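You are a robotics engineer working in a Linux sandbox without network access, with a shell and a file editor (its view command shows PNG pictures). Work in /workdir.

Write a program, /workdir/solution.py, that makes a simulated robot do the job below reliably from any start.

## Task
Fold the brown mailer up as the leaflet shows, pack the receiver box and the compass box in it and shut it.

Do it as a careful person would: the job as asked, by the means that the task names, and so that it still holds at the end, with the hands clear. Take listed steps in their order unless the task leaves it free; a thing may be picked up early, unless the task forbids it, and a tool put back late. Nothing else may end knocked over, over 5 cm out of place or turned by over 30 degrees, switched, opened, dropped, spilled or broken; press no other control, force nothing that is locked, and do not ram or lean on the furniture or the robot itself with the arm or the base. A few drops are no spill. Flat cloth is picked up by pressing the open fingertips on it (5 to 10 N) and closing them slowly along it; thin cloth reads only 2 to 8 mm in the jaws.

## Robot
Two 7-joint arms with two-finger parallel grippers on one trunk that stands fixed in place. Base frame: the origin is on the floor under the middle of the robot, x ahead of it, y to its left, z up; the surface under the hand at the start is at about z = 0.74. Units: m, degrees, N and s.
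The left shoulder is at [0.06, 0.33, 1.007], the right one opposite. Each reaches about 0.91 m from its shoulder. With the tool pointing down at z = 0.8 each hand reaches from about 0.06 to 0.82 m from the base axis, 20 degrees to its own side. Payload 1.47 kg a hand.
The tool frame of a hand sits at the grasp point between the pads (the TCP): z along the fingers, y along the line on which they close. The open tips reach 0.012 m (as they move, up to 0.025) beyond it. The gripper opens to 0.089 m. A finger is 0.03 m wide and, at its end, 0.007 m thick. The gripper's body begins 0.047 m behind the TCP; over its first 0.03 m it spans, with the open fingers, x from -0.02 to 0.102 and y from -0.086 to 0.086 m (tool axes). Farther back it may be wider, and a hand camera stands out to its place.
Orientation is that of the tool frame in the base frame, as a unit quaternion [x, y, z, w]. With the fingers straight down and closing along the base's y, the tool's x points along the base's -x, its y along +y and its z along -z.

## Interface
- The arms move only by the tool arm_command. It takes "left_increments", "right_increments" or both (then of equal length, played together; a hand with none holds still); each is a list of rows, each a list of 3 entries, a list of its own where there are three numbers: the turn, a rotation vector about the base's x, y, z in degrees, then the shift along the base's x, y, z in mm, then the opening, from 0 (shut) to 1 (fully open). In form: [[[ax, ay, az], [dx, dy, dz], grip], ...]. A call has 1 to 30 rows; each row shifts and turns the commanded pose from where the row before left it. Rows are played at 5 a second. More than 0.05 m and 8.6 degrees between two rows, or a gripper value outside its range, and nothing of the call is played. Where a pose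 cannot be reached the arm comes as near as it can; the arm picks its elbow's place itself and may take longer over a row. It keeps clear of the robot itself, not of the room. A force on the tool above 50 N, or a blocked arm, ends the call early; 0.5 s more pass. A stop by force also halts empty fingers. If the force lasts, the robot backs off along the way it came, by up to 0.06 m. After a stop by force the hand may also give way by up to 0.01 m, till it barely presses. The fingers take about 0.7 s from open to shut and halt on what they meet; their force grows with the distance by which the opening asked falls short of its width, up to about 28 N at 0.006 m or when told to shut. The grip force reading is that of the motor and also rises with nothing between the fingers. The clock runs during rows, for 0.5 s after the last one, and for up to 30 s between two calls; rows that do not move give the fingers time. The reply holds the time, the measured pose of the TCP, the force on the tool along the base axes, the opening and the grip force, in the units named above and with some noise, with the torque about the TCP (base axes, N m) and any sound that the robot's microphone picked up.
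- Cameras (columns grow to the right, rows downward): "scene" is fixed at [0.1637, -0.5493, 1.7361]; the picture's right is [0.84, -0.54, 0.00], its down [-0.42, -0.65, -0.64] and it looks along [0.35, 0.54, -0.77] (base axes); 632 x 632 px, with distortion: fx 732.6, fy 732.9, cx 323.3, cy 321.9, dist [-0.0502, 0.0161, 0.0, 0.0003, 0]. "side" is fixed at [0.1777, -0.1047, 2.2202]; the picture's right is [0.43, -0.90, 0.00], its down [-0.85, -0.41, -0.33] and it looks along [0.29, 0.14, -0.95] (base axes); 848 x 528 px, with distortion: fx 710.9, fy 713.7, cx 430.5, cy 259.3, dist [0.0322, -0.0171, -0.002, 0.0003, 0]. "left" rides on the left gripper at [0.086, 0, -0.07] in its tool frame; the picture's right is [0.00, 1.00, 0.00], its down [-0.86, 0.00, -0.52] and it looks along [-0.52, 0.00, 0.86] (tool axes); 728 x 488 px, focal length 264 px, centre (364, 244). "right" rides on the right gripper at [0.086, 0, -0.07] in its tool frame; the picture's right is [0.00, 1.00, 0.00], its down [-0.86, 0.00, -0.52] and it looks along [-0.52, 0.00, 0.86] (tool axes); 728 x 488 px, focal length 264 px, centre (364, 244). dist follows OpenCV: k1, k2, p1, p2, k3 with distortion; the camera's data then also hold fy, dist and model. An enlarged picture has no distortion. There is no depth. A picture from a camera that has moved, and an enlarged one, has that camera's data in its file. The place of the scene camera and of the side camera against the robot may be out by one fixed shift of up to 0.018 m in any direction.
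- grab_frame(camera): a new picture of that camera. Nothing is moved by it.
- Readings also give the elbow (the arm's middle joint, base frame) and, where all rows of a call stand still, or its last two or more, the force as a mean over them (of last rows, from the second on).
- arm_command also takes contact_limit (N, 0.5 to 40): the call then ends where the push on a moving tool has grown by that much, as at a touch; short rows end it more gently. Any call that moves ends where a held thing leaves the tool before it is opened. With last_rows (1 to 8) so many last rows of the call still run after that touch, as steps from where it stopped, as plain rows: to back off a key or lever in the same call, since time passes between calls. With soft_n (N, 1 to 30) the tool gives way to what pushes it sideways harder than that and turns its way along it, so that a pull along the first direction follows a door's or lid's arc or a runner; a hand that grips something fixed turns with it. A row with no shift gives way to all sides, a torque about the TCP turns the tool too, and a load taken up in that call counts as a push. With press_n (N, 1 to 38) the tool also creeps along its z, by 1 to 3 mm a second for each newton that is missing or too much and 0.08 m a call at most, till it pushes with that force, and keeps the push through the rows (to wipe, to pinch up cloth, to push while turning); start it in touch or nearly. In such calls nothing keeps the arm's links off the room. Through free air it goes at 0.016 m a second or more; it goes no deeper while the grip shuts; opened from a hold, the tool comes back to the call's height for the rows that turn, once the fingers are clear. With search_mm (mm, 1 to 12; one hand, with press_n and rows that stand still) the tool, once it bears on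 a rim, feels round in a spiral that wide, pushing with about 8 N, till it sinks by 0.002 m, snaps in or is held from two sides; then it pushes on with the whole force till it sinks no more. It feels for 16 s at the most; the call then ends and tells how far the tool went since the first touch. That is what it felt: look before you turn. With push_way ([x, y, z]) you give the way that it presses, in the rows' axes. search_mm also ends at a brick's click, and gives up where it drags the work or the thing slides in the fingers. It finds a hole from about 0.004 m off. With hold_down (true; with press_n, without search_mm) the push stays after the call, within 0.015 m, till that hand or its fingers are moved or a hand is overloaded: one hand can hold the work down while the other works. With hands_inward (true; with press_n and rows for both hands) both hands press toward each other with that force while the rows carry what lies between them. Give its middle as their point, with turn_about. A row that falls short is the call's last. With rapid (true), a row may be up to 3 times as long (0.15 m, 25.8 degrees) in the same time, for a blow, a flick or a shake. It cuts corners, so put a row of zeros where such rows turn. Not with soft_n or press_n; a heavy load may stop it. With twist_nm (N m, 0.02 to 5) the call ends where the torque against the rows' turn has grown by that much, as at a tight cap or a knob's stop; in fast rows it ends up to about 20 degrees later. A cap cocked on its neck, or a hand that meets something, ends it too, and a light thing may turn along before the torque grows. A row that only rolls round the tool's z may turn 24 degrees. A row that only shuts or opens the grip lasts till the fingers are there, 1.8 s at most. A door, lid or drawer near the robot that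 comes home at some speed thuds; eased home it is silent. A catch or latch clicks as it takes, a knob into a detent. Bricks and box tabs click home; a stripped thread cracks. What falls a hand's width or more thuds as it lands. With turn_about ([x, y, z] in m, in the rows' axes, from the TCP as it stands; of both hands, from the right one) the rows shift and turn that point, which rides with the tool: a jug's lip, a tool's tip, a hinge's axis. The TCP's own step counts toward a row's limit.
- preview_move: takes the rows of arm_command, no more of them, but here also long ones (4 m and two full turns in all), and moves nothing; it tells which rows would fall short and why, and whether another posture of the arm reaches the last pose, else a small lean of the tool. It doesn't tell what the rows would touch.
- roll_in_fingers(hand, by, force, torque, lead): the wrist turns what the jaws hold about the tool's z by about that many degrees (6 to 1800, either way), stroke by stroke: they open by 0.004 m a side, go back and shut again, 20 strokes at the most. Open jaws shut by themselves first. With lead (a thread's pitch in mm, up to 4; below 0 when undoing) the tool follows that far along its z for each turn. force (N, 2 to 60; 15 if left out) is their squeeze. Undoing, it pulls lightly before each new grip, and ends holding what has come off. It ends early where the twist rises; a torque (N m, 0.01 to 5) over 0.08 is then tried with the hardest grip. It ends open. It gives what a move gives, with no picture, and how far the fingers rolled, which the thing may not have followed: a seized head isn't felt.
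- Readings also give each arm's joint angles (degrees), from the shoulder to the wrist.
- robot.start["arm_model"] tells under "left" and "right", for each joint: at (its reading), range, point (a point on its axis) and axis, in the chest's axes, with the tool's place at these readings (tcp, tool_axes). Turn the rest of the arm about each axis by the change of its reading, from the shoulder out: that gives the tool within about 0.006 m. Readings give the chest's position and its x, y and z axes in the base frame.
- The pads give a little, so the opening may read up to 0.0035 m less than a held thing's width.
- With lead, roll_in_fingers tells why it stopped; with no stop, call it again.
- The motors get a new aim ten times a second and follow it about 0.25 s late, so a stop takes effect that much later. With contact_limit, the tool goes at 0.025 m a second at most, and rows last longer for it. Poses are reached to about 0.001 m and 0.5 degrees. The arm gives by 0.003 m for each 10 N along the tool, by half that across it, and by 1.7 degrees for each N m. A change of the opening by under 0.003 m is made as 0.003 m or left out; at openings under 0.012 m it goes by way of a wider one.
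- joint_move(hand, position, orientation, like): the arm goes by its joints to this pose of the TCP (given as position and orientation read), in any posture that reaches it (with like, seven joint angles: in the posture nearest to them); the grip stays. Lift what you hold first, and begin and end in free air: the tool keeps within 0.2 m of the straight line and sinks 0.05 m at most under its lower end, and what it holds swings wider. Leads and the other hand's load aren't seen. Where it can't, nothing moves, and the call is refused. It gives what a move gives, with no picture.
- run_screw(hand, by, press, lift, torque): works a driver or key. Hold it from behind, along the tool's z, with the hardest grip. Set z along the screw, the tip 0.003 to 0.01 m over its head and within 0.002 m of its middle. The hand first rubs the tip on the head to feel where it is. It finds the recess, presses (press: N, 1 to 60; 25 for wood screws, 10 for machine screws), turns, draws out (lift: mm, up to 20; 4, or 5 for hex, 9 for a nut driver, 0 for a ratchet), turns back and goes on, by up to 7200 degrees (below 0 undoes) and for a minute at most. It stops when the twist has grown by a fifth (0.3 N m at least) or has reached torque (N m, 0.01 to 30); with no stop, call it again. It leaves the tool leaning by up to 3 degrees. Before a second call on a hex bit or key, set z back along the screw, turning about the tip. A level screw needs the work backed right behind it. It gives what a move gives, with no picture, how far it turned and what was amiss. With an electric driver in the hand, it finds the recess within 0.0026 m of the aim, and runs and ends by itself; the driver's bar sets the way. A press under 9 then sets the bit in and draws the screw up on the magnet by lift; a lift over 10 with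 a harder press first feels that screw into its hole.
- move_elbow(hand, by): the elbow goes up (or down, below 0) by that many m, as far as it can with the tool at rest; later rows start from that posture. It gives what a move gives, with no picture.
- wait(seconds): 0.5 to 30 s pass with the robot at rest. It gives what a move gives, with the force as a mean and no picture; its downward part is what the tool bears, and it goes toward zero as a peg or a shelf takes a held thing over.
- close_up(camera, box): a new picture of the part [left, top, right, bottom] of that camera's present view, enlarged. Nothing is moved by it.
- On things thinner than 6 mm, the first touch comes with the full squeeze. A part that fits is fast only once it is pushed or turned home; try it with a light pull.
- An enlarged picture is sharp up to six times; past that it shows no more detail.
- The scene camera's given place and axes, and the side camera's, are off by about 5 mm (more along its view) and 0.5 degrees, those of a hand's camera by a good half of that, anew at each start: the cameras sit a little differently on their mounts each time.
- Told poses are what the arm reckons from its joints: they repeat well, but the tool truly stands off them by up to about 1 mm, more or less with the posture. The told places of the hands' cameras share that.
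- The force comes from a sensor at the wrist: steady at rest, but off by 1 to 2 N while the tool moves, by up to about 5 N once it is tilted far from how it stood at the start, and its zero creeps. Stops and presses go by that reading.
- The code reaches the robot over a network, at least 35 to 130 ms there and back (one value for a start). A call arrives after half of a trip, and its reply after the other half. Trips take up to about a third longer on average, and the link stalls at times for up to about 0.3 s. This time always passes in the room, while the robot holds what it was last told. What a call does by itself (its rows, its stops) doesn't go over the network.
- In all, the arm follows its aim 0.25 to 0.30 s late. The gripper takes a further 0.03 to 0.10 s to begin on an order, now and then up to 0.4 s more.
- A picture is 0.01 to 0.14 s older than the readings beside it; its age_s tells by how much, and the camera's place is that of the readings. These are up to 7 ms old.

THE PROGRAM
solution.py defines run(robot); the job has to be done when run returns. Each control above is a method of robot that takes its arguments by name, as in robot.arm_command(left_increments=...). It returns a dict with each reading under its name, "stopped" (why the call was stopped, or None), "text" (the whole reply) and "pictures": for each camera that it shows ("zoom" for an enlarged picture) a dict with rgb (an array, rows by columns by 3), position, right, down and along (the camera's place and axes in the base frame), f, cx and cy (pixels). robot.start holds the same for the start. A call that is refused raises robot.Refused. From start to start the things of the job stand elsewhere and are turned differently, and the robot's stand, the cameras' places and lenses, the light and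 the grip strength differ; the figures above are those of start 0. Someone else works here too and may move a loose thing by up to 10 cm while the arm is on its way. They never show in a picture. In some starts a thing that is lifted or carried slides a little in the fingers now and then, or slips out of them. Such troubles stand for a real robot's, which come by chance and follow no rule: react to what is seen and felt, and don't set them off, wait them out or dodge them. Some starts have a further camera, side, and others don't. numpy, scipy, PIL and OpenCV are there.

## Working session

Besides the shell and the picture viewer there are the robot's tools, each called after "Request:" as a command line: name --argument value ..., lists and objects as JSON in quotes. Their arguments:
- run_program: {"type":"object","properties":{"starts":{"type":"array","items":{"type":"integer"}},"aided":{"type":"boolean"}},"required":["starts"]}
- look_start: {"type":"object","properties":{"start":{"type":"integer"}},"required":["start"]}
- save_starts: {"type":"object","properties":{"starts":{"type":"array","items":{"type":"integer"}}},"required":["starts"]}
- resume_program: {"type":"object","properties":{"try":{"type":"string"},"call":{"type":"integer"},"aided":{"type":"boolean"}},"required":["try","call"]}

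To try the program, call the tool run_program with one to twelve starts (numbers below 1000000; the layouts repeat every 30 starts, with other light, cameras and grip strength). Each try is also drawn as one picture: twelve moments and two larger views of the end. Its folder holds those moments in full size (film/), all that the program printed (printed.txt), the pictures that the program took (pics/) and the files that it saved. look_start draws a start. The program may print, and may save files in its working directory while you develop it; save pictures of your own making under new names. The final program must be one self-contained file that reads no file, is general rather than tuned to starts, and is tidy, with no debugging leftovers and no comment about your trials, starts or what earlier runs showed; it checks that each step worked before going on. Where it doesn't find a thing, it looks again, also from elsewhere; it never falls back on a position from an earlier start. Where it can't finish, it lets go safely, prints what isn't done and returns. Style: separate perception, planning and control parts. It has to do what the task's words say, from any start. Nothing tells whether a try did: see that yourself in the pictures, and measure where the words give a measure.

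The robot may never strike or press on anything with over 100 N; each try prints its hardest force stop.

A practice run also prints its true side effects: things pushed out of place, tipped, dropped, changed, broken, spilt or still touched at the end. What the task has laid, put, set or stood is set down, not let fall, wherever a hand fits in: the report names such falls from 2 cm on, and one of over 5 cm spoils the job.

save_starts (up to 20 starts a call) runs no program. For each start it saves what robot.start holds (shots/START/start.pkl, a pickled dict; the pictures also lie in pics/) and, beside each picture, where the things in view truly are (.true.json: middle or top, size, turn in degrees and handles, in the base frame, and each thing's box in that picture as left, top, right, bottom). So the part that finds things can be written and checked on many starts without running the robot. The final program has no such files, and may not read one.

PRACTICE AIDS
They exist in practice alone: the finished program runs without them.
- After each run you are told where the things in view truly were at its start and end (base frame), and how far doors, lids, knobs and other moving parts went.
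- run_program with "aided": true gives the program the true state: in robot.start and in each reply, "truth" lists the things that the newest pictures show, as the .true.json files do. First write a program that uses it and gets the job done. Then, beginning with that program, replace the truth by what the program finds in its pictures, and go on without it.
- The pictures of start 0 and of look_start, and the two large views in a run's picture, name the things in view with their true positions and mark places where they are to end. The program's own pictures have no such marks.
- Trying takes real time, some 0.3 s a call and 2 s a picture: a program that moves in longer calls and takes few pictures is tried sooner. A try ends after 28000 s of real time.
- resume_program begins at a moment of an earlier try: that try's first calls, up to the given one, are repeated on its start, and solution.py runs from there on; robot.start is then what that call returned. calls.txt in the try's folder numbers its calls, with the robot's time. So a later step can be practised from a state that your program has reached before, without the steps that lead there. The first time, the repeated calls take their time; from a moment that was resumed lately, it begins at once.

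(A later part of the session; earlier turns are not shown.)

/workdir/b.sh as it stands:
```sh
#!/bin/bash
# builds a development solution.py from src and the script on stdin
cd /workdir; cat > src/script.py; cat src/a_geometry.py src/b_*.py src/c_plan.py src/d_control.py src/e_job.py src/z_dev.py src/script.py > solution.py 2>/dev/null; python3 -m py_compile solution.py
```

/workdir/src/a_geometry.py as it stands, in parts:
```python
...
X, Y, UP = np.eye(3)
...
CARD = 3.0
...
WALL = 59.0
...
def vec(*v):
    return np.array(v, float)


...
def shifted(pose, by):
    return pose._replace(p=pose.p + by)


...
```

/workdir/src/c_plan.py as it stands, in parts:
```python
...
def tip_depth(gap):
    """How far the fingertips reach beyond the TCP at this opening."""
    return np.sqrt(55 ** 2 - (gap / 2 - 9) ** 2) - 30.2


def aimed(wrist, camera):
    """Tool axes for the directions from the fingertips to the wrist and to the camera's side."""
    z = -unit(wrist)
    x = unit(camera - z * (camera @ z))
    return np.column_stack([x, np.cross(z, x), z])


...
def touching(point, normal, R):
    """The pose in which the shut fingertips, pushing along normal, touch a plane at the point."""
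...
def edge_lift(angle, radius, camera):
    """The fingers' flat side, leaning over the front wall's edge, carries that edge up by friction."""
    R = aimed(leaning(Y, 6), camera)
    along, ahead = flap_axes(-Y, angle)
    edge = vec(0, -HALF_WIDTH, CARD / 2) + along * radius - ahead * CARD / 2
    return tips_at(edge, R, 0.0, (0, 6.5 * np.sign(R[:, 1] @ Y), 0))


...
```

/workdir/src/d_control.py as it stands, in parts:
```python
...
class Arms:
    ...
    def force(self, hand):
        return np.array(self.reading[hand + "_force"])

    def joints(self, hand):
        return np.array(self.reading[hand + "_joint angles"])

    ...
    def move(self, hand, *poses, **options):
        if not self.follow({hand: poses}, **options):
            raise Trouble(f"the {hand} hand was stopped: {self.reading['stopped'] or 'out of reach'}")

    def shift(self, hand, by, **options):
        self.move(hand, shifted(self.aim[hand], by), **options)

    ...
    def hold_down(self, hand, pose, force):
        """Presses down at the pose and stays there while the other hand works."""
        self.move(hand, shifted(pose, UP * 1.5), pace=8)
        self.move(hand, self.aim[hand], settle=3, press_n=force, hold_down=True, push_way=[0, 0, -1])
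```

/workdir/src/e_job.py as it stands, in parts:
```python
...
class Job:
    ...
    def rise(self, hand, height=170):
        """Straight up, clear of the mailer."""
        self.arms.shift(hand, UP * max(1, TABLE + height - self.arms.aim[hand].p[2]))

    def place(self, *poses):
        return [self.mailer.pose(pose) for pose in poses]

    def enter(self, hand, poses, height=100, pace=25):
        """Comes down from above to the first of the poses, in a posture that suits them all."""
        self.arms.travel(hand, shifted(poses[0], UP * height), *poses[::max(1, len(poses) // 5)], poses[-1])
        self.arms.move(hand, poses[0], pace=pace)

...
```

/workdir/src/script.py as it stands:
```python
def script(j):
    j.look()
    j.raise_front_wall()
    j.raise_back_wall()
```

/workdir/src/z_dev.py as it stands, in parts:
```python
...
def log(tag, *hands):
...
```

Request:
run_program --starts '[26]' --aided true

```text
start 26: the program ran to its end; ended at 21 s after 12 calls; force stops 1, the hardest at 50 N; side effects: dx mailer is still touched; picture: runs/024_start26/film.png
truly, at the start (base frame, m): brown mailer middle [0.522, 0.103, 0.741], turned -87.0 degrees; receiver box middle [0.565, 0.381, 0.748], turned -115.0 degrees; brown mailer inside top [0.526, 0.103, 0.743], turned -87.0 degrees; compass box middle [0.6, -0.261, 0.748], turned -117.0 degrees; brown mailer right inner wall middle [0.531, -0.085, 0.741], turned to 0.0 degrees (shut 90.0, open 0.0); brown mailer right front ear middle [0.443, -0.016, 0.741], turned to -0.0 degrees (shut 90.0, open 0.0); brown mailer right wall top middle [0.53, -0.053, 0.741], turned to 0.0 degrees (shut 90.0, open 0.0); brown mailer right outer wall middle [0.528, -0.02, 0.741],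 turned to -0.0 degrees (shut 90.0, open 0.0); brown mailer right back ear middle [0.612, -0.008, 0.741], turned to 0.0 degrees (shut 90.0, open 0.0); brown mailer front wall middle [0.437, 0.099, 0.741], turned to 0.0 degrees (shut 90.0, open 0.0); brown mailer left front ear middle [0.433, 0.214, 0.741], turned to -0.0 degrees (shut 90.0, open 0.0); brown mailer left wall top middle [0.515, 0.259, 0.741], turned to 0.0 degrees (shut 90.0, open 0.0); brown mailer left inner wall middle [0.514, 0.291, 0.741], turned to 0.0 degrees (shut 90.0, open 0.0); brown mailer left outer wall middle [0.517, 0.226, 0.741], turned to -0.0 degrees (shut 90.0, open 0.0); brown mailer back wall middle [0.609, 0.107, 0.741], turned to -0.0 degrees (shut 90.0, open 0.0); brown mailer right lid wing middle [0.698, 0.007, 0.741], turned to 0.0 degrees (shut 90.0, open 0.0)
truly, at the end (base frame, m): brown mailer middle [0.529, 0.101, 0.741], turned -88.0 degrees; receiver box middle [0.565, 0.381, 0.748], turned -115.0 degrees; brown mailer inside top [0.533, 0.101, 0.743], turned -88.0 degrees; compass box middle [0.6, -0.261, 0.748], turned -117.0 degrees; brown mailer front wall middle [0.444, 0.098, 0.742], turned to 0.0 degrees (shut 90.0, open 0.0); brown mailer back wall middle [0.616, 0.105, 0.742], turned to 0.0 degrees (shut 90.0, open 0.0); brown mailer left outer wall middle [0.524, 0.224, 0.742], turned to 0.1 degrees (shut 90.0, open 0.0); brown mailer left front ear middle [0.44, 0.212, 0.742], turned to 0.1 degrees (shut 90.0, open 0.0); brown mailer right front ear middle [0.45, -0.017, 0.742], turned to 0.0 degrees (shut 90.0, open 0.0); brown mailer right outer wall middle [0.535, -0.022, 0.742], turned to 0.4 degrees (shut 90.0, open 0.0); brown mailer left back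 ear middle [0.609, 0.219, 0.742], turned to 0.2 degrees (shut 90.0, open 0.0); brown mailer left wall top middle [0.523, 0.257, 0.742], turned to -0.0 degrees (shut 90.0, open 0.0); brown mailer right back ear middle [0.619, -0.01, 0.742], turned to 0.0 degrees (shut 90.0, open 0.0); brown mailer right wall top middle [0.536, -0.055, 0.742], turned to -0.0 degrees (shut 90.0, open 0.0); brown mailer lid middle [0.7, 0.108, 0.742], turned to -0.0 degrees (shut 90.0, open 0.0); brown mailer left inner wall middle [0.522, 0.289, 0.742], turned to -0.0 degrees (shut 90.0, open 0.0)
truly, parts that move: brown mailer right inner wall turns from 90 (shut) to 0 (open) degrees: 0 at the start, 0 to 0 on the way, 0 at the end; brown mailer right front ear turns from 90 (shut) to 0 (open) degrees: -0 at the start, -0 to -0 on the way, 0 at the end; brown mailer right wall top turns from 90 (shut) to 0 (open) degrees: 0 at the start, 0 to 0 on the way, -0 at the end; brown mailer right outer wall turns from 90 (shut) to 0 (open) degrees: -0 at the start, -0 to 0.4 on the way, 0.4 at the end; brown mailer right back ear turns from 90 (shut) to 0 (open) degrees: 0 at the start, 0 to 0 on the way, 0 at the end; brown mailer front wall turns from 90 (shut) to 0 (open) degrees: 0 at the start, 0 to 0.1 on the way, 0 at the end; brown mailer left front ear turns from 90 (shut) to 0 (open) degrees: -0 at the start, -0 to 0.1 on the way, 0.1 at the end; brown mailer left wall top turns from 90 (shut) to 0 (open) degrees: 0 at the start, 0 to 0 on the way, -0 at the end
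[5 t9] held |l e[0. 0. 0.] F[-5.6 -9.7 31. ] g0.0 |  | off [1.2 2.9 1. ] 0 tilt 0
[11 t20] prise 0 sq 4.0 |r e[-0.2 -3.4 -0. ] F[ 1.1 -5.3  4.2] g0.0 |l e[ 0.2  0.5 -0.1] F[-4.4 -9.3 32.4] g0.0 |  | off [0. 0. 1.] 0 tilt 0
   STOPPED stopped in row 2 (left hand): the force on the tool passed its limit at 50 N (the readings are from after the stop); the commanded pose is now the measured one
TROUBLE the right hand was stopped: stopped in row 2 (left hand): the force on the tool passed its limit at 50 N (the readings are from after the stop); the commanded pose is now the measured one
[12 t21] end |l e[-0.5  3.9  1.2] F[ 0.3 -0.7  3.3] g0.0 |r e[0. 0. 0.] F[ 0.6 -0.4  0.8] g0.0 |  | off [1.2 3.9 1. ] -1 tilt 0
```

```bash
cd /workdir; cat runs/024_start26/calls.txt | cut -c1-260; ./b.sh <<'EOF'
def script(j):
    a=j.arms
    j.look()
    print(a.reading['text'])
    for i in range(14):
        a.shift('right', j.mailer.R@vec(0,1,0))
        log('step','right','left'); print(a.joints('left'), a.reading['left_moment'])
EOF
```

```text
1 2.1 s arm_command
2 5.3 s joint_move
3 6.9 s arm_command
4 8.0 s arm_command
5 9.4 s arm_command
6 11.6 s arm_command
7 14.5 s joint_move
8 16.1 s arm_command
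9 17.3 s arm_command
10 18.5 s arm_command
11 19.9 s arm_command
12 21.2 s arm_command
```

Request:
resume_program --try "runs/024_start26" --call 11 --aided true

```text
start 26: the program ran to its end; ended at 23 s after 4 calls; force stops 1, the hardest at 50 N; side effects: dx mailer is still touched; picture: runs/025_start26/film.png
truly, at the start (base frame, m): brown mailer middle [0.522, 0.103, 0.741], turned -87.0 degrees; receiver box middle [0.565, 0.381, 0.748], turned -115.0 degrees; brown mailer inside top [0.526, 0.103, 0.743], turned -87.0 degrees; compass box middle [0.6, -0.261, 0.748], turned -117.0 degrees; brown mailer right inner wall middle [0.531, -0.085, 0.741], turned to 0.0 degrees (shut 90.0, open 0.0); brown mailer right front ear middle [0.443, -0.016, 0.741], turned to -0.0 degrees (shut 90.0, open 0.0); brown mailer right wall top middle [0.53, -0.053, 0.741], turned to 0.0 degrees (shut 90.0, open 0.0); brown mailer right outer wall middle [0.528, -0.02, 0.741], turned to -0.0 degrees (shut 90.0, open 0.0); brown mailer right back ear middle [0.612, -0.008, 0.741], turned to 0.0 degrees (shut 90.0, open 0.0); brown mailer front wall middle [0.437, 0.099, 0.741], turned to 0.0 degrees (shut 90.0, open 0.0); brown mailer left front ear middle [0.433, 0.214, 0.741], turned to -0.0 degrees (shut 90.0, open 0.0); brown mailer left wall top middle [0.515, 0.259, 0.741], turned to 0.0 degrees (shut 90.0, open 0.0); brown mailer left inner wall middle [0.514, 0.291, 0.741], turned to 0.0 degrees (shut 90.0, open 0.0); brown mailer left outer wall middle [0.517, 0.226, 0.741], turned to -0.0 degrees (shut 90.0, open 0.0); brown mailer back wall middle [0.609, 0.107, 0.741], turned to -0.0 degrees (shut 90.0, open 0.0); brown mailer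 right lid wing middle [0.698, 0.007, 0.741], turned to 0.0 degrees (shut 90.0, open 0.0)
truly, at the end (base frame, m): brown mailer middle [0.528, 0.101, 0.741], turned -87.0 degrees; receiver box middle [0.565, 0.381, 0.748], turned -115.0 degrees; brown mailer inside top [0.532, 0.101, 0.743], turned -87.0 degrees; compass box middle [0.6, -0.261, 0.748], turned -117.0 degrees; brown mailer front wall middle [0.443, 0.097, 0.742], turned to 0.1 degrees (shut 90.0, open 0.0); brown mailer back wall middle [0.615, 0.105, 0.742], turned to 0.0 degrees (shut 90.0, open 0.0); brown mailer left outer wall middle [0.523, 0.224, 0.742], turned to 0.1 degrees (shut 90.0, open 0.0); brown mailer left front ear middle [0.439, 0.212, 0.742], turned to 0.1 degrees (shut 90.0, open 0.0); brown mailer right front ear middle [0.449, -0.017, 0.742], turned to 0.0 degrees (shut 90.0, open 0.0); brown mailer right outer wall middle [0.534, -0.022, 0.742], turned to 0.4 degrees (shut 90.0, open 0.0); brown mailer left back ear middle [0.608, 0.22, 0.742], turned to 0.0 degrees (shut 90.0, open 0.0); brown mailer right back ear middle [0.618, -0.01, 0.742], turned to 0.0 degrees (shut 90.0, open 0.0); brown mailer left wall top middle [0.521, 0.257, 0.742], turned to -0.0 degrees (shut 90.0, open 0.0); brown mailer right wall top middle [0.535, -0.054, 0.742], turned to -0.0 degrees (shut 90.0, open 0.0); brown mailer lid middle [0.699, 0.109, 0.742], turned to -0.0 degrees (shut 90.0, open 0.0); brown mailer left inner wall middle [0.52, 0.289, 0.742], turned to -0.0 degrees (shut 90.0, open 0.0)
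truly, parts that move: brown mailer right inner wall turns from 90 (shut) to 0 (open) degrees: 0 at the start, 0 to 0 on the way, 0 at the end; brown mailer right front ear turns from 90 (shut) to 0 (open) degrees: -0 at the start, -0 to -0 on the way, 0 at the end; brown mailer right wall top turns from 90 (shut) to 0 (open) degrees: 0 at the start, 0 to 0 on the way, -0 at the end; brown mailer right outer wall turns from 90 (shut) to 0 (open) degrees: -0 at the start, -0 to 0.4 on the way, 0.4 at the end; brown mailer right back ear turns from 90 (shut) to 0 (open) degrees: 0 at the start, 0 to 0 on the way, 0 at the end; brown mailer front wall turns from 90 (shut) to 0 (open) degrees: 0 at the start, 0 to 0.1 on the way, 0.1 at the end; brown mailer left front ear turns from 90 (shut) to 0 (open) degrees: -0 at the start, -0 to 0.1 on the way, 0.1 at the end; brown mailer left wall top turns from 90 (shut) to 0 (open) degrees: 0 at the start, 0 to 0 on the way, -0 at the end
time: 19.9
left_position: [0.5303, 0.1101, 0.7652]
left_orientation: [0.948, -0.003, -0.061, 0.311]
left_force: [-9.5, 3.9, 32.4]
left_still pressing with: 32
left_moment: [-0.24, -0.15, -0.09]
left_opening: 0.0
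left_grasp_force: 17.5
left_joint angles: [13.8, 30.3, -0.7, 115.9, 55.0, 47.8, -30.5]
left_elbow: [0.2479, 0.2851, 1.233]
right_position: [0.4063, 0.096, 0.7645]
right_orientation: [0.685, 0.726, -0.041, -0.038]
right_force: [-5.2, -1.4, 4.2]
right_moment: [-0.05, 0.13, -0.02]
right_opening: 0.0
right_grasp_force: 15.2
right_joint angles: [46.8, 34.1, 2.8, 104.3, 4.2, 46.2, -47.0]
right_elbow: [0.2001, -0.1769, 1.2201]
right joints allow a turn about the tool's z of: [250.0, -160.0]
chest position: [-0.0009, 0.0001, 1.007]
chest axes: [[1.0, 0.0, 0.001], [0.0, 1.0, 0.0001], [-0.001, -0.0001, 1.0]]
[1 t21] step |r e[ 0.  -0.5  0. ] F[ 1.  -5.4  3.1] g0.0 |l e[0.  0.4 0. ] F[-4.  -8.3 32. ] g0.0 |  | off [0.1 1.  1. ] 0 tilt 0
[ 13.8  30.3  -0.7 115.9  55.   47.7 -30.5] [-0.24, -0.15, -0.11]
[2 t22] step |r e[-0.1 -0.7  0.2] F[ 1.8 -6.4  4.1] g0.0 |l e[-0.   1.  -0.1] F[-3.8 -7.4 31.6] g0.0 |  | off [0.1 1.  1. ] -1 tilt 0
[ 13.8  30.4  -0.7 115.8  55.   47.7 -30.5] [-0.25, -0.18, -0.1]
[3 t22] step |r e[-0.2 -1.5  0.2] F[ 2.  -6.7  4.2] g0.0 |l e[ 0.1  1.2 -0.1] F[-3.5 -6.8 31.2] g0.0 |  | off [0.1 1.  1. ] -1 tilt 0
[ 13.8  30.4  -0.6 115.8  55.   47.7 -30.5] [-0.26, -0.17, -0.11]
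   STOPPED stopped in row 1 (left hand): the force on the tool passed its limit at 50 N (the readings are from after the stop); the commanded pose is now the measured one
TROUBLE the right hand was stopped: stopped in row 1 (left hand): the force on the tool passed its limit at 50 N (the readings are from after the stop); the commanded pose is now the measured one
[4 t23] end |l e[0.3 2.5 1.3] F[0.1 0.4 3.1] g0.0 |r e[0. 0. 0.] F[0.4 0.5 0.7] g0.0 |  | off [1.2 2.9 1. ] 0 tilt 0
```

```bash
cd /workdir; ./b.sh <<'EOF'
def script(j):
    a=j.arms
    j.look()
    j.rise('right',60); j.rise('left',100)
    for name,w,cam,gap,F,mode in (('a',(-.7,.2,1),Y,0,32,'pos'),('b',(-.7,.2,1),Y,0,22,'hd'),('c',(0,.36,1),Y,0,32,'hd'),('d',(0,.36,1),Y,50,32,'hd'),('e',(-.36,.2,1),Y,0,32,'hd'),('f',(-.7,.2,1),X,0,32,'hd')):
        j.look()
        R=aimed(vec(*w),cam)
        pose=touching(vec(0,10,CARD),-UP,R)
        pose=shifted(pose,R[:,2]*(tip_depth(0)-tip_depth(gap)))._replace(gap=gap)
        pose,=j.place(pose)
        try:
            j.enter('left',[shifted(pose,UP*3)])
            if mode=='pos':
                o=[]
                for i in range(12):
                    a.shift('left',-UP*2,settle=2); o.append((round(a.pose('left').p[2]-pose.p[2],1),round(a.force('left')[2],1)))
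                    if a.force('left')[2]>F-2: break
                print([tuple(map(float,x)) for x in o])
            else: a.hold_down('left',pose,F)
            print(name,'sink',round(a.pose('left').p[2]-pose.p[2],1),a.force('left')@j.mailer.R)
            j.look()
            start,=j.place(shifted(edge_lift(0,WALL+3,X),-UP*.5))
            a.move('right',shifted(start,UP*20),start)
            o=[]
            for i in range(8):
                a.shift('right',j.mailer.R@vec(0,3,0),pace=1.5); o.append((round(float(-a.force('right')@j.mailer.R@Y)),round(float(a.force('left')@j.mailer.R@Y)),round(float(a.force('left')[2])),round(float(a.pose('left').p[2]-pose.p[2]),1)))
                if o[-1][0]>19: break
        except Trouble as e: print('T')
        print(o); log(name)
        a.shift('right',j.mailer.R@vec(0,-25,0)); j.rise('right',60); j.rise('left',100)
EOF
```

```text
(no output)
```

Request:
resume_program --try "runs/024_start26" --call 10 --aided true

```text
start 26: the program ran to its end; ended at 93 s after 58 calls; force stops 2, the hardest at 50 N; side effects: none; picture: runs/026_start26/film.png
truly, at the start (base frame, m): brown mailer middle [0.522, 0.103, 0.741], turned -87.0 degrees; receiver box middle [0.565, 0.381, 0.748], turned -115.0 degrees; brown mailer inside top [0.526, 0.103, 0.743], turned -87.0 degrees; compass box middle [0.6, -0.261, 0.748], turned -117.0 degrees; brown mailer right inner wall middle [0.531, -0.085, 0.741], turned to 0.0 degrees (shut 90.0, open 0.0); brown mailer right front ear middle [0.443, -0.016, 0.741], turned to -0.0 degrees (shut 90.0, open 0.0); brown mailer right wall top middle [0.53, -0.053, 0.741], turned to 0.0 degrees (shut 90.0, open 0.0); brown mailer right outer wall middle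 [0.528, -0.02, 0.741], turned to -0.0 degrees (shut 90.0, open 0.0); brown mailer right back ear middle [0.612, -0.008, 0.741], turned to 0.0 degrees (shut 90.0, open 0.0); brown mailer front wall middle [0.437, 0.099, 0.741], turned to 0.0 degrees (shut 90.0, open 0.0); brown mailer left front ear middle [0.433, 0.214, 0.741], turned to -0.0 degrees (shut 90.0, open 0.0); brown mailer left wall top middle [0.515, 0.259, 0.741], turned to 0.0 degrees (shut 90.0, open 0.0); brown mailer left inner wall middle [0.514, 0.291, 0.741], turned to 0.0 degrees (shut 90.0, open 0.0); brown mailer left outer wall middle [0.517, 0.226, 0.741], turned to -0.0 degrees (shut 90.0, open 0.0); brown mailer back wall middle [0.609, 0.107, 0.741], turned to -0.0 degrees (shut 90.0, open 0.0); brown mailer right lid wing middle [0.698, 0.007, 0.741], turned to 0.0 degrees (shut 90.0, open 0.0)
truly, at the end (base frame, m): brown mailer middle [0.536, 0.099, 0.742], turned -87.0 degrees; receiver box middle [0.565, 0.381, 0.748], turned -115.0 degrees; brown mailer inside top [0.54, 0.099, 0.743], turned -87.0 degrees; compass box middle [0.6, -0.261, 0.748], turned -117.0 degrees; brown mailer back wall middle [0.622, 0.103, 0.742], turned to 0.0 degrees (shut 90.0, open 0.0); brown mailer front wall middle [0.45, 0.095, 0.742], turned to 0.1 degrees (shut 90.0, open 0.0); brown mailer left outer wall middle [0.53, 0.222, 0.742], turned to 0.1 degrees (shut 90.0, open 0.0); brown mailer right outer wall middle [0.541, -0.024, 0.742], turned to 0.1 degrees (shut 90.0, open 0.0); brown mailer left back ear middle [0.615, 0.217, 0.742], turned to 0.0 degrees (shut 90.0, open 0.0); brown mailer right back ear middle [0.625, -0.012, 0.742], turned to 0.1 degrees (shut 90.0, open 0.0); brown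 mailer right front ear middle [0.456, -0.02, 0.742], turned to 0.0 degrees (shut 90.0, open 0.0); brown mailer left front ear middle [0.446, 0.21, 0.742], turned to 0.0 degrees (shut 90.0, open 0.0); brown mailer left wall top middle [0.529, 0.255, 0.742], turned to -0.0 degrees (shut 90.0, open 0.0); brown mailer right wall top middle [0.542, -0.057, 0.742], turned to -0.0 degrees (shut 90.0, open 0.0); brown mailer lid middle [0.706, 0.106, 0.742], turned to -0.0 degrees (shut 90.0, open 0.0); brown mailer left inner wall middle [0.527, 0.287, 0.742], turned to -0.0 degrees (shut 90.0, open 0.0)
truly, parts that move: brown mailer right inner wall turns from 90 (shut) to 0 (open) degrees: 0 at the start, 0 to 0 on the way, -0 at the end; brown mailer right front ear turns from 90 (shut) to 0 (open) degrees: -0 at the start, -0 to -0 on the way, 0 at the end; brown mailer right wall top turns from 90 (shut) to 0 (open) degrees: 0 at the start, 0 to 0 on the way, -0 at the end; brown mailer right outer wall turns from 90 (shut) to 0 (open) degrees: -0 at the start, -0 to 0.2 on the way, 0.1 at the end; brown mailer right back ear turns from 90 (shut) to 0 (open) degrees: 0 at the start, 0 to 0.1 on the way, 0.1 at the end; brown mailer front wall turns from 90 (shut) to 0 (open) degrees: 0 at the start, 0 to 0.1 on the way, 0.1 at the end; brown mailer left front ear turns from 90 (shut) to 0 (open) degrees: -0 at the start, -0 to -0 on the way, 0 at the end; brown mailer left wall top turns from 90 (shut) to 0 (open) degrees: 0 at the start, 0 to 0 on the way, -0 at the end
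at64(1.4), np.float64(0.4)), (np.float64(-0.1), np.float64(2.2)), (np.float64(-1.0), np.float64(5.8)), (np.float64(-1.5), np.float64(8.6)), (np.float64(-1.7), np.float64(11.4)), (np.float64(-2.0), np.float64(15.0)), (np.float64(-2.1), np.float64(18.8)), (np.float64(-2.0), np.float64(23.4)), (np.float64(-2.1), np.float64(27.5)), (np.float64(-2.7), np.float64(31.4))]
[23 t50] b |  | off [0.1 1.  1. ] 0 tilt 0
   STOPPED stopped in row 4 (left hand): the force on the tool passed its limit at 50 N (the readings are from after the stop); the commanded pose is now the measured one
T
[(np.float64(1.4), np.float64(0.4)), (np.float64(-0.1), np.float64(2.2)), (np.float64(-1.0), np.float64(5.8)), (np.float64(-1.5), np.float64(8.6)), (np.float64(-1.7), np.float64(11.4)), (np.float64(-2.0), np.float64(15.0)), (np.float64(-2.1), np.float64(18.8)), (np.float64(-2.0), np.float64(23.4)), (np.float64(-2.1), np.float64(27.5)), (np.float64(-2.7), np.float64(31.4))]
[30 t58] c |  | off [1.1 0.9 1. ] 0 tilt 0
   STOPPED stopped in row 4 (left hand): the force on the tool passed its limit at 50 N (the readings are from after the stop); the commanded pose is now the measured one
T
[(np.float64(1.4), np.float64(0.4)), (np.float64(-0.1), np.float64(2.2)), (np.float64(-1.0), np.float64(5.8)), (np.float64(-1.5), np.float64(8.6)), (np.float64(-1.7), np.float64(11.4)), (np.float64(-2.0), np.float64(15.0)), (np.float64(-2.1), np.float64(18.8)), (np.float64(-2.0), np.float64(23.4)), (np.float64(-2.1), np.float64(27.5)), (np.float64(-2.7), np.float64(31.4))]
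[38 t68] d |  | off [0.1 2.  1. ] 0 tilt 0
e sink -1.2 [ -5.  -11.5  31.9]
T
[(np.float64(1.4), np.float64(0.4)), (np.float64(-0.1), np.float64(2.2)), (np.float64(-1.0), np.float64(5.8)), (np.float64(-1.5), np.float64(8.6)), (np.float64(-1.7), np.float64(11.4)), (np.float64(-2.0), np.float64(15.0)), (np.float64(-2.1), np.float64(18.8)), (np.float64(-2.0), np.float64(23.4)), (np.float64(-2.1), np.float64(27.5)), (np.float64(-2.7), np.float64(31.4))]
[47 t78] e |  | off [0.1 1.  1. ] 0 tilt 0
f sink 0.1 [ -5.3 -11.   33.6]
T
[(np.float64(1.4), np.float64(0.4)), (np.float64(-0.1), np.float64(2.2)), (np.float64(-1.0), np.float64(5.8)), (np.float64(-1.5), np.float64(8.6)), (np.float64(-1.7), np.float64(11.4)), (np.float64(-2.0), np.float64(15.0)), (np.float64(-2.1), np.float64(18.8)), (np.float64(-2.0), np.float64(23.4)), (np.float64(-2.1), np.float64(27.5)), (np.float64(-2.7), np.float64(31.4))]
[55 t90] f |  | off [0.1 1.  1. ] 0 tilt 0
```

```bash
cd /workdir; sed 's/np.float64//g' runs/026_start26/printed.txt | grep -v '^\[((1.4' | cut -c1-200; cat runs/026_start26/calls.txt | tr '\n' ';' | sed 's/arm_command/a/g' | cut -c1-1500; grep -n "press_n" dev/*.py | head
```

```text
[(1.4, 0.4), (-0.1, 2.2), (-1.0, 5.8), (-1.5, 8.6), (-1.7, 11.4), (-2.0, 15.0), (-2.1, 18.8), (-2.0, 23.4), (-2.1, 27.5), (-2.7, 31.4)]
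a sink -2.7 [ -4.5 -10.9  31.4]
T
[15 t41] a |  | off [ 1.  -0.1  1. ] 0 tilt 0
b sink -2.3 [-3.3 -7.7 22.4]
T
[23 t50] b |  | off [0.1 1.  1. ] 0 tilt 0
   STOPPED stopped in row 4 (left hand): the force on the tool passed its limit at 50 N (the readings are from after the stop); the commanded pose is now the measured one
T
[30 t58] c |  | off [1.1 0.9 1. ] 0 tilt 0
   STOPPED stopped in row 4 (left hand): the force on the tool passed its limit at 50 N (the readings are from after the stop); the commanded pose is now the measured one
T
[38 t68] d |  | off [0.1 2.  1. ] 0 tilt 0
e sink -1.2 [ -5.  -11.5  31.9]
T
[47 t78] e |  | off [0.1 1.  1. ] 0 tilt 0
f sink 0.1 [ -5.3 -11.   33.6]
T
[55 t90] f |  | off [0.1 1.  1. ] 0 tilt 0
1 2.1 s a;2 5.3 s joint_move;3 6.9 s a;4 8.0 s a;5 9.4 s a;6 11.6 s a;7 14.5 s joint_move;8 16.1 s a;9 17.3 s a;10 18.5 s a;11 19.6 s a;12 20.8 s a;13 21.9 s joint_move;14 23.5 s a;15 24.8 s a;16 26.0 s a;17 27.2 s a;18 28.5 s a;19 29.7 s a;20 30.9 s a;21 32.2 s a;22 33.4 s a;23 34.6 s a;24 35.9 s a;25 41.1 s a;26 41.9 s a;27 42.8 s a;28 44.2 s a;29 45.2 s joint_move;30 46.6 s a;31 47.5 s a;32 48.9 s a;33 49.9 s a;34 50.7 s a;35 51.6 s a;36 52.8 s a;37 54.6 s joint_move;38 56.0 s a;39 56.8 s a;40 58.2 s a;41 59.1 s a;42 59.9 s a;43 61.1 s a;44 62.9 s a;45 63.8 s joint_move;46 65.5 s a;47 66.3 s a;48 67.6 s a;49 68.4 s a;50 69.2 s a;51 70.5 s a;52 72.2 s a;53 73.4 s joint_move;54 74.8 s a;55 75.7 s a;56 77.1 s a;57 78.3 s a;58 79.2 s a;59 80.8 s a;60 82.2 s a;61 85.0 s joint_move;62 86.7 s a;63 87.5 s a;64 88.9 s a;65 90.0 s a;66 90.8 s a;67 91.7 s a;68 92.9 s a;
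dev/kin.py:49:    b.go(h,t+up*1.5,R,0); b.go(h,n=4,press_n=f,hold_down=True,push_way=[0,0,-1]); b.st('hold',h)
dev/lib0.py:40:            if r['stopped'] or 'press_n' in k or short:
```

View /workdir/runs/026_start26/film.png

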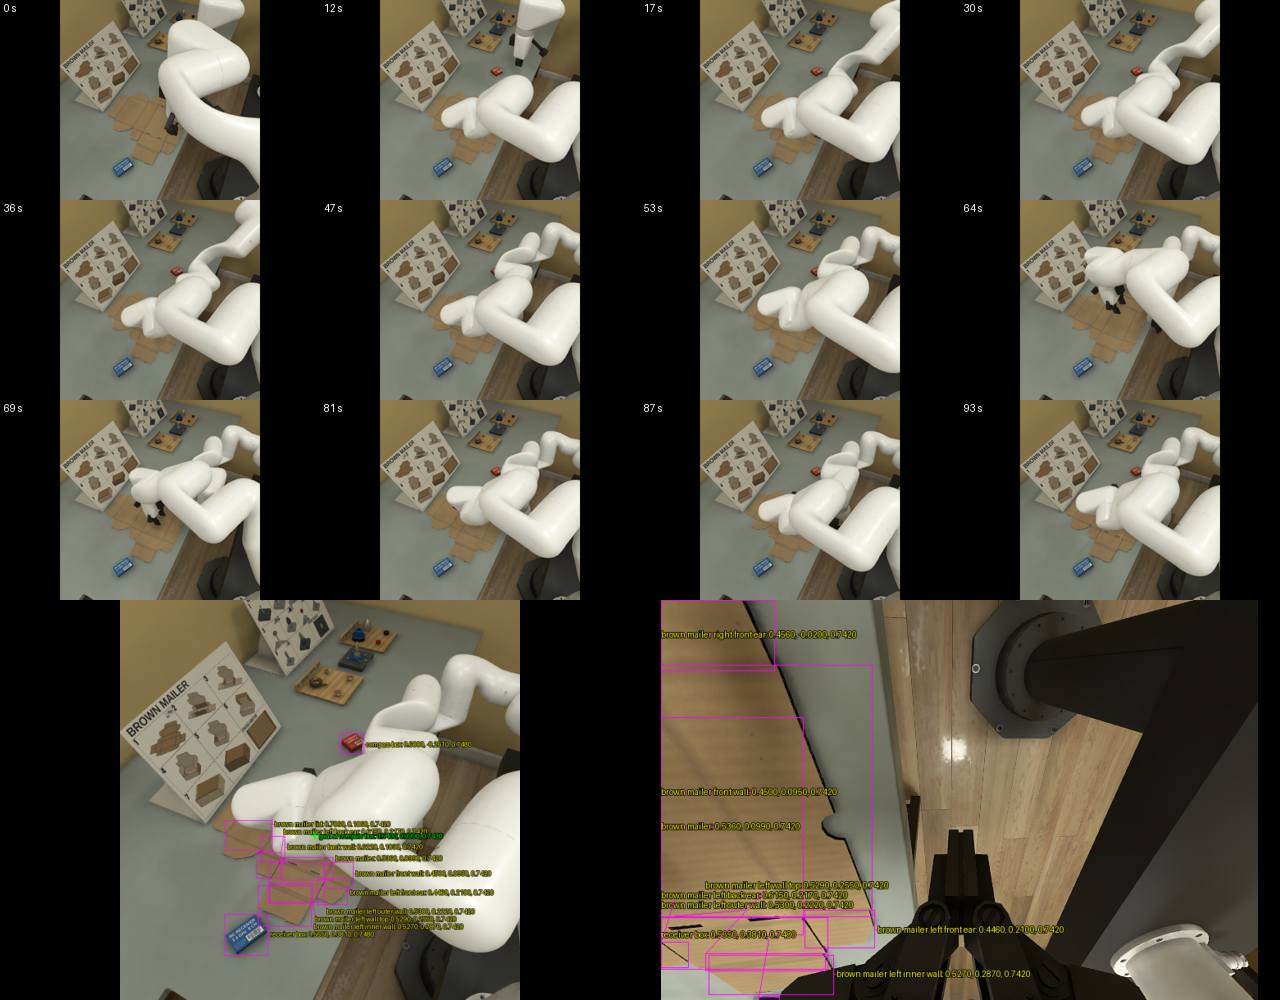

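```bash
cd /workdir; cat >> src/z_dev.py <<'EOF'
np.set_printoptions(legacy='1.25')
EOF
./b.sh <<'EOF'
def script(j):
    a=j.arms
    j.look()
    j.rise('right',60); j.rise('left',100)
    for name,w,cam,gap,F,mode in (('a',(-.7,.2,1),Y,0,32,'pos'),('b',(-.7,.2,1),Y,0,22,'hd'),('c',(-.36,.2,1),Y,0,32,'pos'),('d',(-.7,.2,1),Y,0,32,'both'),('f',(-.7,.2,1),X,0,32,'pos')):
        j.look()
        R=aimed(vec(*w),cam)
        pose=touching(vec(0,10,CARD),-UP,R)
        pose,=j.place(pose); o=[]
        try:
            j.enter('left',[shifted(pose,UP*3)])
            if mode!='hd':
                a.shift('left',-UP*14,settle=2,pace=3)
                for i in range(3):
                    a.shift('left',-UP*(F-a.force('left')[2])/2.2,settle=2,pace=2)
            if mode=='both': a.move('left',a.aim['left'],settle=3,press_n=F,hold_down=True,push_way=[0,0,-1])
            if mode=='hd': a.hold_down('left',pose,F)
            print(name,'sink',round(a.pose('left').p[2]-pose.p[2],1),a.force('left')@j.mailer.R)
            j.look()
            start,=j.place(shifted(edge_lift(0,WALL+3,-X),-UP*.5))
            a.move('right',shifted(start,UP*20),start)
            for i in range(10):
                a.shift('right',j.mailer.R@vec(0,3,0),pace=1.5); o.append((round(float(-a.force('right')@j.mailer.R@Y)),round(float(a.force('left')@j.mailer.R@Y)),round(float(a.force('left')[2])),round(float(a.pose('left').p[2]-pose.p[2]),1)))
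                if o[-1][0]>19: break
        except Trouble as e: print('T',str(e)[:60])
        print(o); log(name)
        a.shift('right',j.mailer.R@vec(0,-30,0)); j.rise('right',60); j.rise('left',100)
EOF
```

```text
(no output)
```

Request:
resume_program --try "runs/024_start26" --call 10 --aided true

```text
start 26: the program ran to its end; ended at 120 s after 80 calls; force stops 4, the hardest at 50 N; side effects: none; picture: runs/027_start26/film.png
truly, at the start (base frame, m): brown mailer middle [0.522, 0.103, 0.741], turned -87.0 degrees; receiver box middle [0.565, 0.381, 0.748], turned -115.0 degrees; brown mailer inside top [0.526, 0.103, 0.743], turned -87.0 degrees; compass box middle [0.6, -0.261, 0.748], turned -117.0 degrees; brown mailer right inner wall middle [0.531, -0.085, 0.741], turned to 0.0 degrees (shut 90.0, open 0.0); brown mailer right front ear middle [0.443, -0.016, 0.741], turned to -0.0 degrees (shut 90.0, open 0.0); brown mailer right wall top middle [0.53, -0.053, 0.741], turned to 0.0 degrees (shut 90.0, open 0.0); brown mailer right outer wall middle [0.528, -0.02, 0.741], turned to -0.0 degrees (shut 90.0, open 0.0); brown mailer right back ear middle [0.612, -0.008, 0.741], turned to 0.0 degrees (shut 90.0, open 0.0); brown mailer front wall middle [0.437, 0.099, 0.741], turned to 0.0 degrees (shut 90.0, open 0.0); brown mailer left front ear middle [0.433, 0.214, 0.741], turned to -0.0 degrees (shut 90.0, open 0.0); brown mailer left wall top middle [0.515, 0.259, 0.741], turned to 0.0 degrees (shut 90.0, open 0.0); brown mailer left inner wall middle [0.514, 0.291, 0.741], turned to 0.0 degrees (shut 90.0, open 0.0); brown mailer left outer wall middle [0.517, 0.226, 0.741], turned to -0.0 degrees (shut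 90.0, open 0.0); brown mailer back wall middle [0.609, 0.107, 0.741], turned to -0.0 degrees (shut 90.0, open 0.0); brown mailer right lid wing middle [0.698, 0.007, 0.741], turned to 0.0 degrees (shut 90.0, open 0.0)
truly, at the end (base frame, m): brown mailer middle [0.564, 0.095, 0.742], turned -90.0 degrees; receiver box middle [0.565, 0.381, 0.748], turned -115.0 degrees; brown mailer inside top [0.568, 0.095, 0.743], turned -90.0 degrees; compass box middle [0.6, -0.261, 0.748], turned -117.0 degrees; brown mailer front wall middle [0.478, 0.095, 0.742], turned to 0.1 degrees (shut 90.0, open 0.0); brown mailer back wall middle [0.65, 0.095, 0.742], turned to 0.0 degrees (shut 90.0, open 0.0); brown mailer right front ear middle [0.479, -0.019, 0.742], turned to 0.3 degrees (shut 90.0, open 0.0); brown mailer left front ear middle [0.479, 0.21, 0.742], turned to 0.3 degrees (shut 90.0, open 0.0); brown mailer left outer wall middle [0.564, 0.218, 0.742], turned to 0.1 degrees (shut 90.0, open 0.0); brown mailer right outer wall middle [0.564, -0.028, 0.742], turned to 0.1 degrees (shut 90.0, open 0.0); brown mailer left back ear middle [0.648, 0.21, 0.742], turned to 0.3 degrees (shut 90.0, open 0.0); brown mailer right back ear middle [0.648, -0.019, 0.742], turned to 0.4 degrees (shut 90.0, open 0.0); brown mailer left wall top middle [0.564, 0.251, 0.742], turned to -0.0 degrees (shut 90.0, open 0.0); brown mailer right wall top middle [0.564, -0.06, 0.742], turned to -0.0 degrees (shut 90.0, open 0.0); brown mailer lid middle [0.734, 0.095, 0.742], turned to -0.0 degrees (shut 90.0, open 0.0); brown mailer left inner wall middle [0.564, 0.284, 0.742], turned to -0.0 degrees (shut 90.0, open 0.0)
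truly, parts that move: brown mailer right inner wall turns from 90 (shut) to 0 (open) degrees: 0 at the start, 0 to 0 on the way, 0 at the end; brown mailer right front ear turns from 90 (shut) to 0 (open) degrees: -0 at the start, -0 to 0.3 on the way, 0.3 at the end; brown mailer right wall top turns from 90 (shut) to 0 (open) degrees: 0 at the start, 0 to 0 on the way, -0 at the end; brown mailer right outer wall turns from 90 (shut) to 0 (open) degrees: -0 at the start, -0 to 0.7 on the way, 0.1 at the end; brown mailer right back ear turns from 90 (shut) to 0 (open) degrees: 0 at the start, 0 to 0.4 on the way, 0.4 at the end; brown mailer front wall turns from 90 (shut) to 0 (open) degrees: 0 at the start, 0 to 0.1 on the way, 0.1 at the end; brown mailer left front ear turns from 90 (shut) to 0 (open) degrees: -0 at the start, -0 to 0.3 on the way, 0.3 at the end; brown mailer left wall top turns from 90 (shut) to 0 (open) degrees: 0 at the start, 0 to 0 on the way, -0 at the end
a sink -2.4 [ -4.3 -10.2  32.3]
   STOPPED stopped in row 2 (left hand): the force on the tool passed its limit at 50 N (the readings are from after the stop); the commanded pose is now the measured one
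T the right hand was stopped: stopped in row 2 (left hand): th
[(1, -10, 32, -2.4), (6, -9, 31, -2.5), (8, -6, 30, -2.2)]
[13 t35] a |  | off [1.2 3.9 1. ] -1 tilt 0
b sink -3.3 [-4.4 -5.7 19.8]
   STOPPED stopped in row 2 (left hand): the force on the tool passed its limit at 50 N (the readings are from after the stop); the commanded pose is now the measured one
T the right hand was stopped: stopped in row 2 (left hand): th
[(1, -6, 21, -3.4), (4, -3, 20, -3.4), (6, -3, 21, -3.7), (8, 0, 20, -3.3)]
[26 t50] b |  | off [1.2 6.  1. ] 0 tilt 0
c sink -1.3 [ -4.8 -11.   31.9]
   STOPPED stopped in row 2 (left hand): the force on the tool passed its limit at 50 N (the readings are from after the stop); the commanded pose is now the measured one
T the right hand was stopped: stopped in row 2 (left hand): th
[(2, -11, 32, -1.3), (4, -10, 31, -1.3), (5, -6, 29, -1.4), (8, -5, 28, -1.4), (10, -3, 27, -1.3), (12, -1, 26, -1.5)]
[43 t72] c |  | off [0.3 9.  1. ] -1 tilt 0
d sink -3.6 [ -5.4 -11.8  32.3]
   STOPPED stopped in row 2 (left hand): the force on the tool passed its limit at 50 N (the readings are from after the stop); the commanded pose is now the measured one
T the right hand was stopped: stopped in row 2 (left hand): th
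[(1, -11, 32, -3.6), (2, -11, 32, -3.6)]
[57 t91] d |  | off [0. 2. 1.] 0 tilt 0
f sink 0.0 [ -5.2 -11.9  32.4]
[(1, -12, 32, 0.0), (4, -10, 31, -0.1), (7, -8, 30, -0.1), (10, -6, 29, 0.1), (12, -4, 28, 0.2), (14, -1, 26, 0.2), (17, 1, 25, 0.1), (18, 3, 24, 0.1), (17, 5, 24, 0.2), (20, 5, 23, 0.2)]
[77 t116] f |  | off [-0.8 11.   1. ] -1 tilt 0
```

```bash
cd /workdir; ./b.sh <<'EOF'
def script(j):
    a=j.arms
    j.look()
    j.rise('right',60); j.rise('left',100)
    for name,w,sg,gap,F,mode in (('g',(0,.36,1),1,0,30,'both'),('h',(-.5,.5,1),1,0,30,'both'),('i',(-.6,.36,1),-1,0,30,'both'),('j',(-.5,.5,1),-1,20,30,'both')):
        j.look()
        R=aimed(vec(*w),vec(w[0],w[1],0)*sg)
        pose=touching(vec(0,10,CARD),-UP,R)._replace(gap=gap)
        pose,=j.place(pose); o=[]
        try:
            j.enter('left',[shifted(pose,UP*3)])
            if mode!='hd':
                a.shift('left',-UP*12,settle=2,pace=3)
                for i in range(1):
                    a.shift('left',-UP*(F-a.force('left')[2])/3,settle=2,pace=2)
            if mode=='both': a.move('left',a.aim['left'],settle=3,press_n=F,hold_down=True,push_way=[0,0,-1])
            print(name,'sink',round(a.pose('left').p[2]-pose.p[2],1),a.force('left')@j.mailer.R)
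            j.look()
            start,=j.place(shifted(edge_lift(0,WALL+3,-X),-UP*.5))
            a.move('right',shifted(start,UP*20),start)
            for i in range(10):
                a.shift('right',j.mailer.R@vec(0,3,0),pace=1.5); o.append((round(float(-a.force('right')@j.mailer.R@Y)),round(float(a.force('left')@j.mailer.R@Y)),round(float(a.force('left')[2])),round(float(a.pose('left').p[2]-pose.p[2]),1)))
                if o[-1][0]>19: break
        except Trouble as e: print('T',str(e)[:60])
        print(o); log(name)
        a.shift('right',j.mailer.R@vec(0,-30,0)); j.rise('right',60); j.rise('left',100)
EOF
```

```text
(no output)
```

Request:
resume_program --try "runs/024_start26" --call 10 --aided true

```text
start 26: the program ran to its end; ended at 103 s after 62 calls; force stops 4, the hardest at 50 N; side effects: none; picture: runs/028_start26/film.png
truly, at the start (base frame, m): brown mailer middle [0.522, 0.103, 0.741], turned -87.0 degrees; receiver box middle [0.565, 0.381, 0.748], turned -115.0 degrees; brown mailer inside top [0.526, 0.103, 0.743], turned -87.0 degrees; compass box middle [0.6, -0.261, 0.748], turned -117.0 degrees; brown mailer right inner wall middle [0.531, -0.085, 0.741], turned to 0.0 degrees (shut 90.0, open 0.0); brown mailer right front ear middle [0.443, -0.016, 0.741], turned to -0.0 degrees (shut 90.0, open 0.0); brown mailer right wall top middle [0.53, -0.053, 0.741], turned to 0.0 degrees (shut 90.0, open 0.0); brown mailer right outer wall middle [0.528, -0.02, 0.741], turned to -0.0 degrees (shut 90.0, open 0.0); brown mailer right back ear middle [0.612, -0.008, 0.741], turned to 0.0 degrees (shut 90.0, open 0.0); brown mailer front wall middle [0.437, 0.099, 0.741], turned to 0.0 degrees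 (shut 90.0, open 0.0); brown mailer left front ear middle [0.433, 0.214, 0.741], turned to -0.0 degrees (shut 90.0, open 0.0); brown mailer left wall top middle [0.515, 0.259, 0.741], turned to 0.0 degrees (shut 90.0, open 0.0); brown mailer left inner wall middle [0.514, 0.291, 0.741], turned to 0.0 degrees (shut 90.0, open 0.0); brown mailer left outer wall middle [0.517, 0.226, 0.741], turned to -0.0 degrees (shut 90.0, open 0.0); brown mailer back wall middle [0.609, 0.107, 0.741], turned to -0.0 degrees (shut 90.0, open 0.0); brown mailer right lid wing middle [0.698, 0.007, 0.741], turned to 0.0 degrees (shut 90.0, open 0.0)
truly, at the end (base frame, m): brown mailer middle [0.558, 0.098, 0.741], turned -89.0 degrees; receiver box middle [0.565, 0.381, 0.748], turned -115.0 degrees; brown mailer inside top [0.562, 0.098, 0.743], turned -89.0 degrees; compass box middle [0.6, -0.261, 0.748], turned -117.0 degrees; brown mailer front wall middle [0.472, 0.096, 0.742], turned to 0.0 degrees (shut 90.0, open 0.0); brown mailer back wall middle [0.644, 0.099, 0.742], turned to 0.0 degrees (shut 90.0, open 0.0); brown mailer left front ear middle [0.471, 0.211, 0.742], turned to 0.0 degrees (shut 90.0, open 0.0); brown mailer right front ear middle [0.475, -0.019, 0.742], turned to 0.2 degrees (shut 90.0, open 0.0); brown mailer left outer wall middle [0.556, 0.22, 0.742], turned to 0.1 degrees (shut 90.0, open 0.0); brown mailer right outer wall middle [0.56, -0.025, 0.742], turned to 0.5 degrees (shut 90.0, open 0.0); brown mailer left back ear middle [0.641, 0.214, 0.742], turned to 0.0 degrees (shut 90.0, open 0.0); brown mailer right back ear middle [0.645, -0.016, 0.742], turned to 0.3 degrees (shut 90.0, open 0.0); brown mailer left wall top middle [0.555, 0.253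, 0.742], turned to -0.0 degrees (shut 90.0, open 0.0); brown mailer right wall top middle [0.561, -0.058, 0.742], turned to -0.0 degrees (shut 90.0, open 0.0); brown mailer lid middle [0.728, 0.1, 0.742], turned to 0.0 degrees (shut 90.0, open 0.0); brown mailer right inner wall middle [0.561, -0.091, 0.742], turned to -0.0 degrees (shut 90.0, open 0.0)
truly, parts that move: brown mailer right inner wall turns from 90 (shut) to 0 (open) degrees: 0 at the start, 0 to 0 on the way, -0 at the end; brown mailer right front ear turns from 90 (shut) to 0 (open) degrees: -0 at the start, -0 to 0.2 on the way, 0.2 at the end; brown mailer right wall top turns from 90 (shut) to 0 (open) degrees: 0 at the start, 0 to 0 on the way, -0 at the end; brown mailer right outer wall turns from 90 (shut) to 0 (open) degrees: -0 at the start, -0 to 0.6 on the way, 0.5 at the end; brown mailer right back ear turns from 90 (shut) to 0 (open) degrees: 0 at the start, 0 to 0.3 on the way, 0.3 at the end; brown mailer front wall turns from 90 (shut) to 0 (open) degrees: 0 at the start, 0 to 0.2 on the way, 0 at the end; brown mailer left front ear turns from 90 (shut) to 0 (open) degrees: -0 at the start, -0 to -0 on the way, 0 at the end; brown mailer left wall top turns from 90 (shut) to 0 (open) degrees: 0 at the start, 0 to 0 on the way, -0 at the end
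g sink 1.2 [-5.4 -9.6 29.7]
   STOPPED stopped in row 2 (left hand): the force on the tool passed its limit at 50 N (the readings are from after the stop); the commanded pose is now the measured one
T the right hand was stopped: stopped in row 2 (left hand): th
[(2, -9, 29, 1.2), (5, -8, 28, 1.4), (8, -7, 29, 1.1), (10, -4, 27, 1.2), (12, -3, 28, 1.1), (13, -2, 30, 1.0), (16, 0, 29, 1.0)]
[16 t39] g |  | off [ 1.6 10.9  1. ] -2 tilt 0
h sink 1.3 [ -5.  -10.2  29.8]
   STOPPED stopped in row 2 (left hand): the force on the tool passed its limit at 50 N (the readings are from after the stop); the commanded pose is now the measured one
T the right hand was stopped: stopped in row 2 (left hand): th
[(0, -10, 30, 1.4), (3, -8, 29, 1.2), (5, -6, 30, 1.2), (7, -4, 28, 1.4)]
[30 t57] h |  | off [1.1 8.  1. ] 0 tilt 0
i sink 1.3 [-4.  -8.7 28.7]
   STOPPED stopped in row 2 (left hand): the force on the tool passed its limit at 50 N (the readings are from after the stop); the commanded pose is now the measured one
T the right hand was stopped: stopped in row 2 (left hand): th
[(2, -9, 29, 1.3), (3, -8, 28, 1.3), (7, -8, 28, 1.3), (8, -5, 28, 1.3), (11, -4, 29, 1.6)]
[45 t79] i |  | off [0.1 5.  1. ] 0 tilt 0
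j sink 1.9 [-2.9 -7.5 30.7]
   STOPPED stopped in row 2 (left hand): the force on the tool passed its limit at 50 N (the readings are from after the stop); the commanded pose is now the measured one
T the right hand was stopped: stopped in row 2 (left hand): th
[(3, -7, 30, 1.9), (4, -7, 30, 1.9), (9, -7, 30, 2.0)]
[59 t98] j |  | off [0. 2. 1.] 0 tilt 0
```

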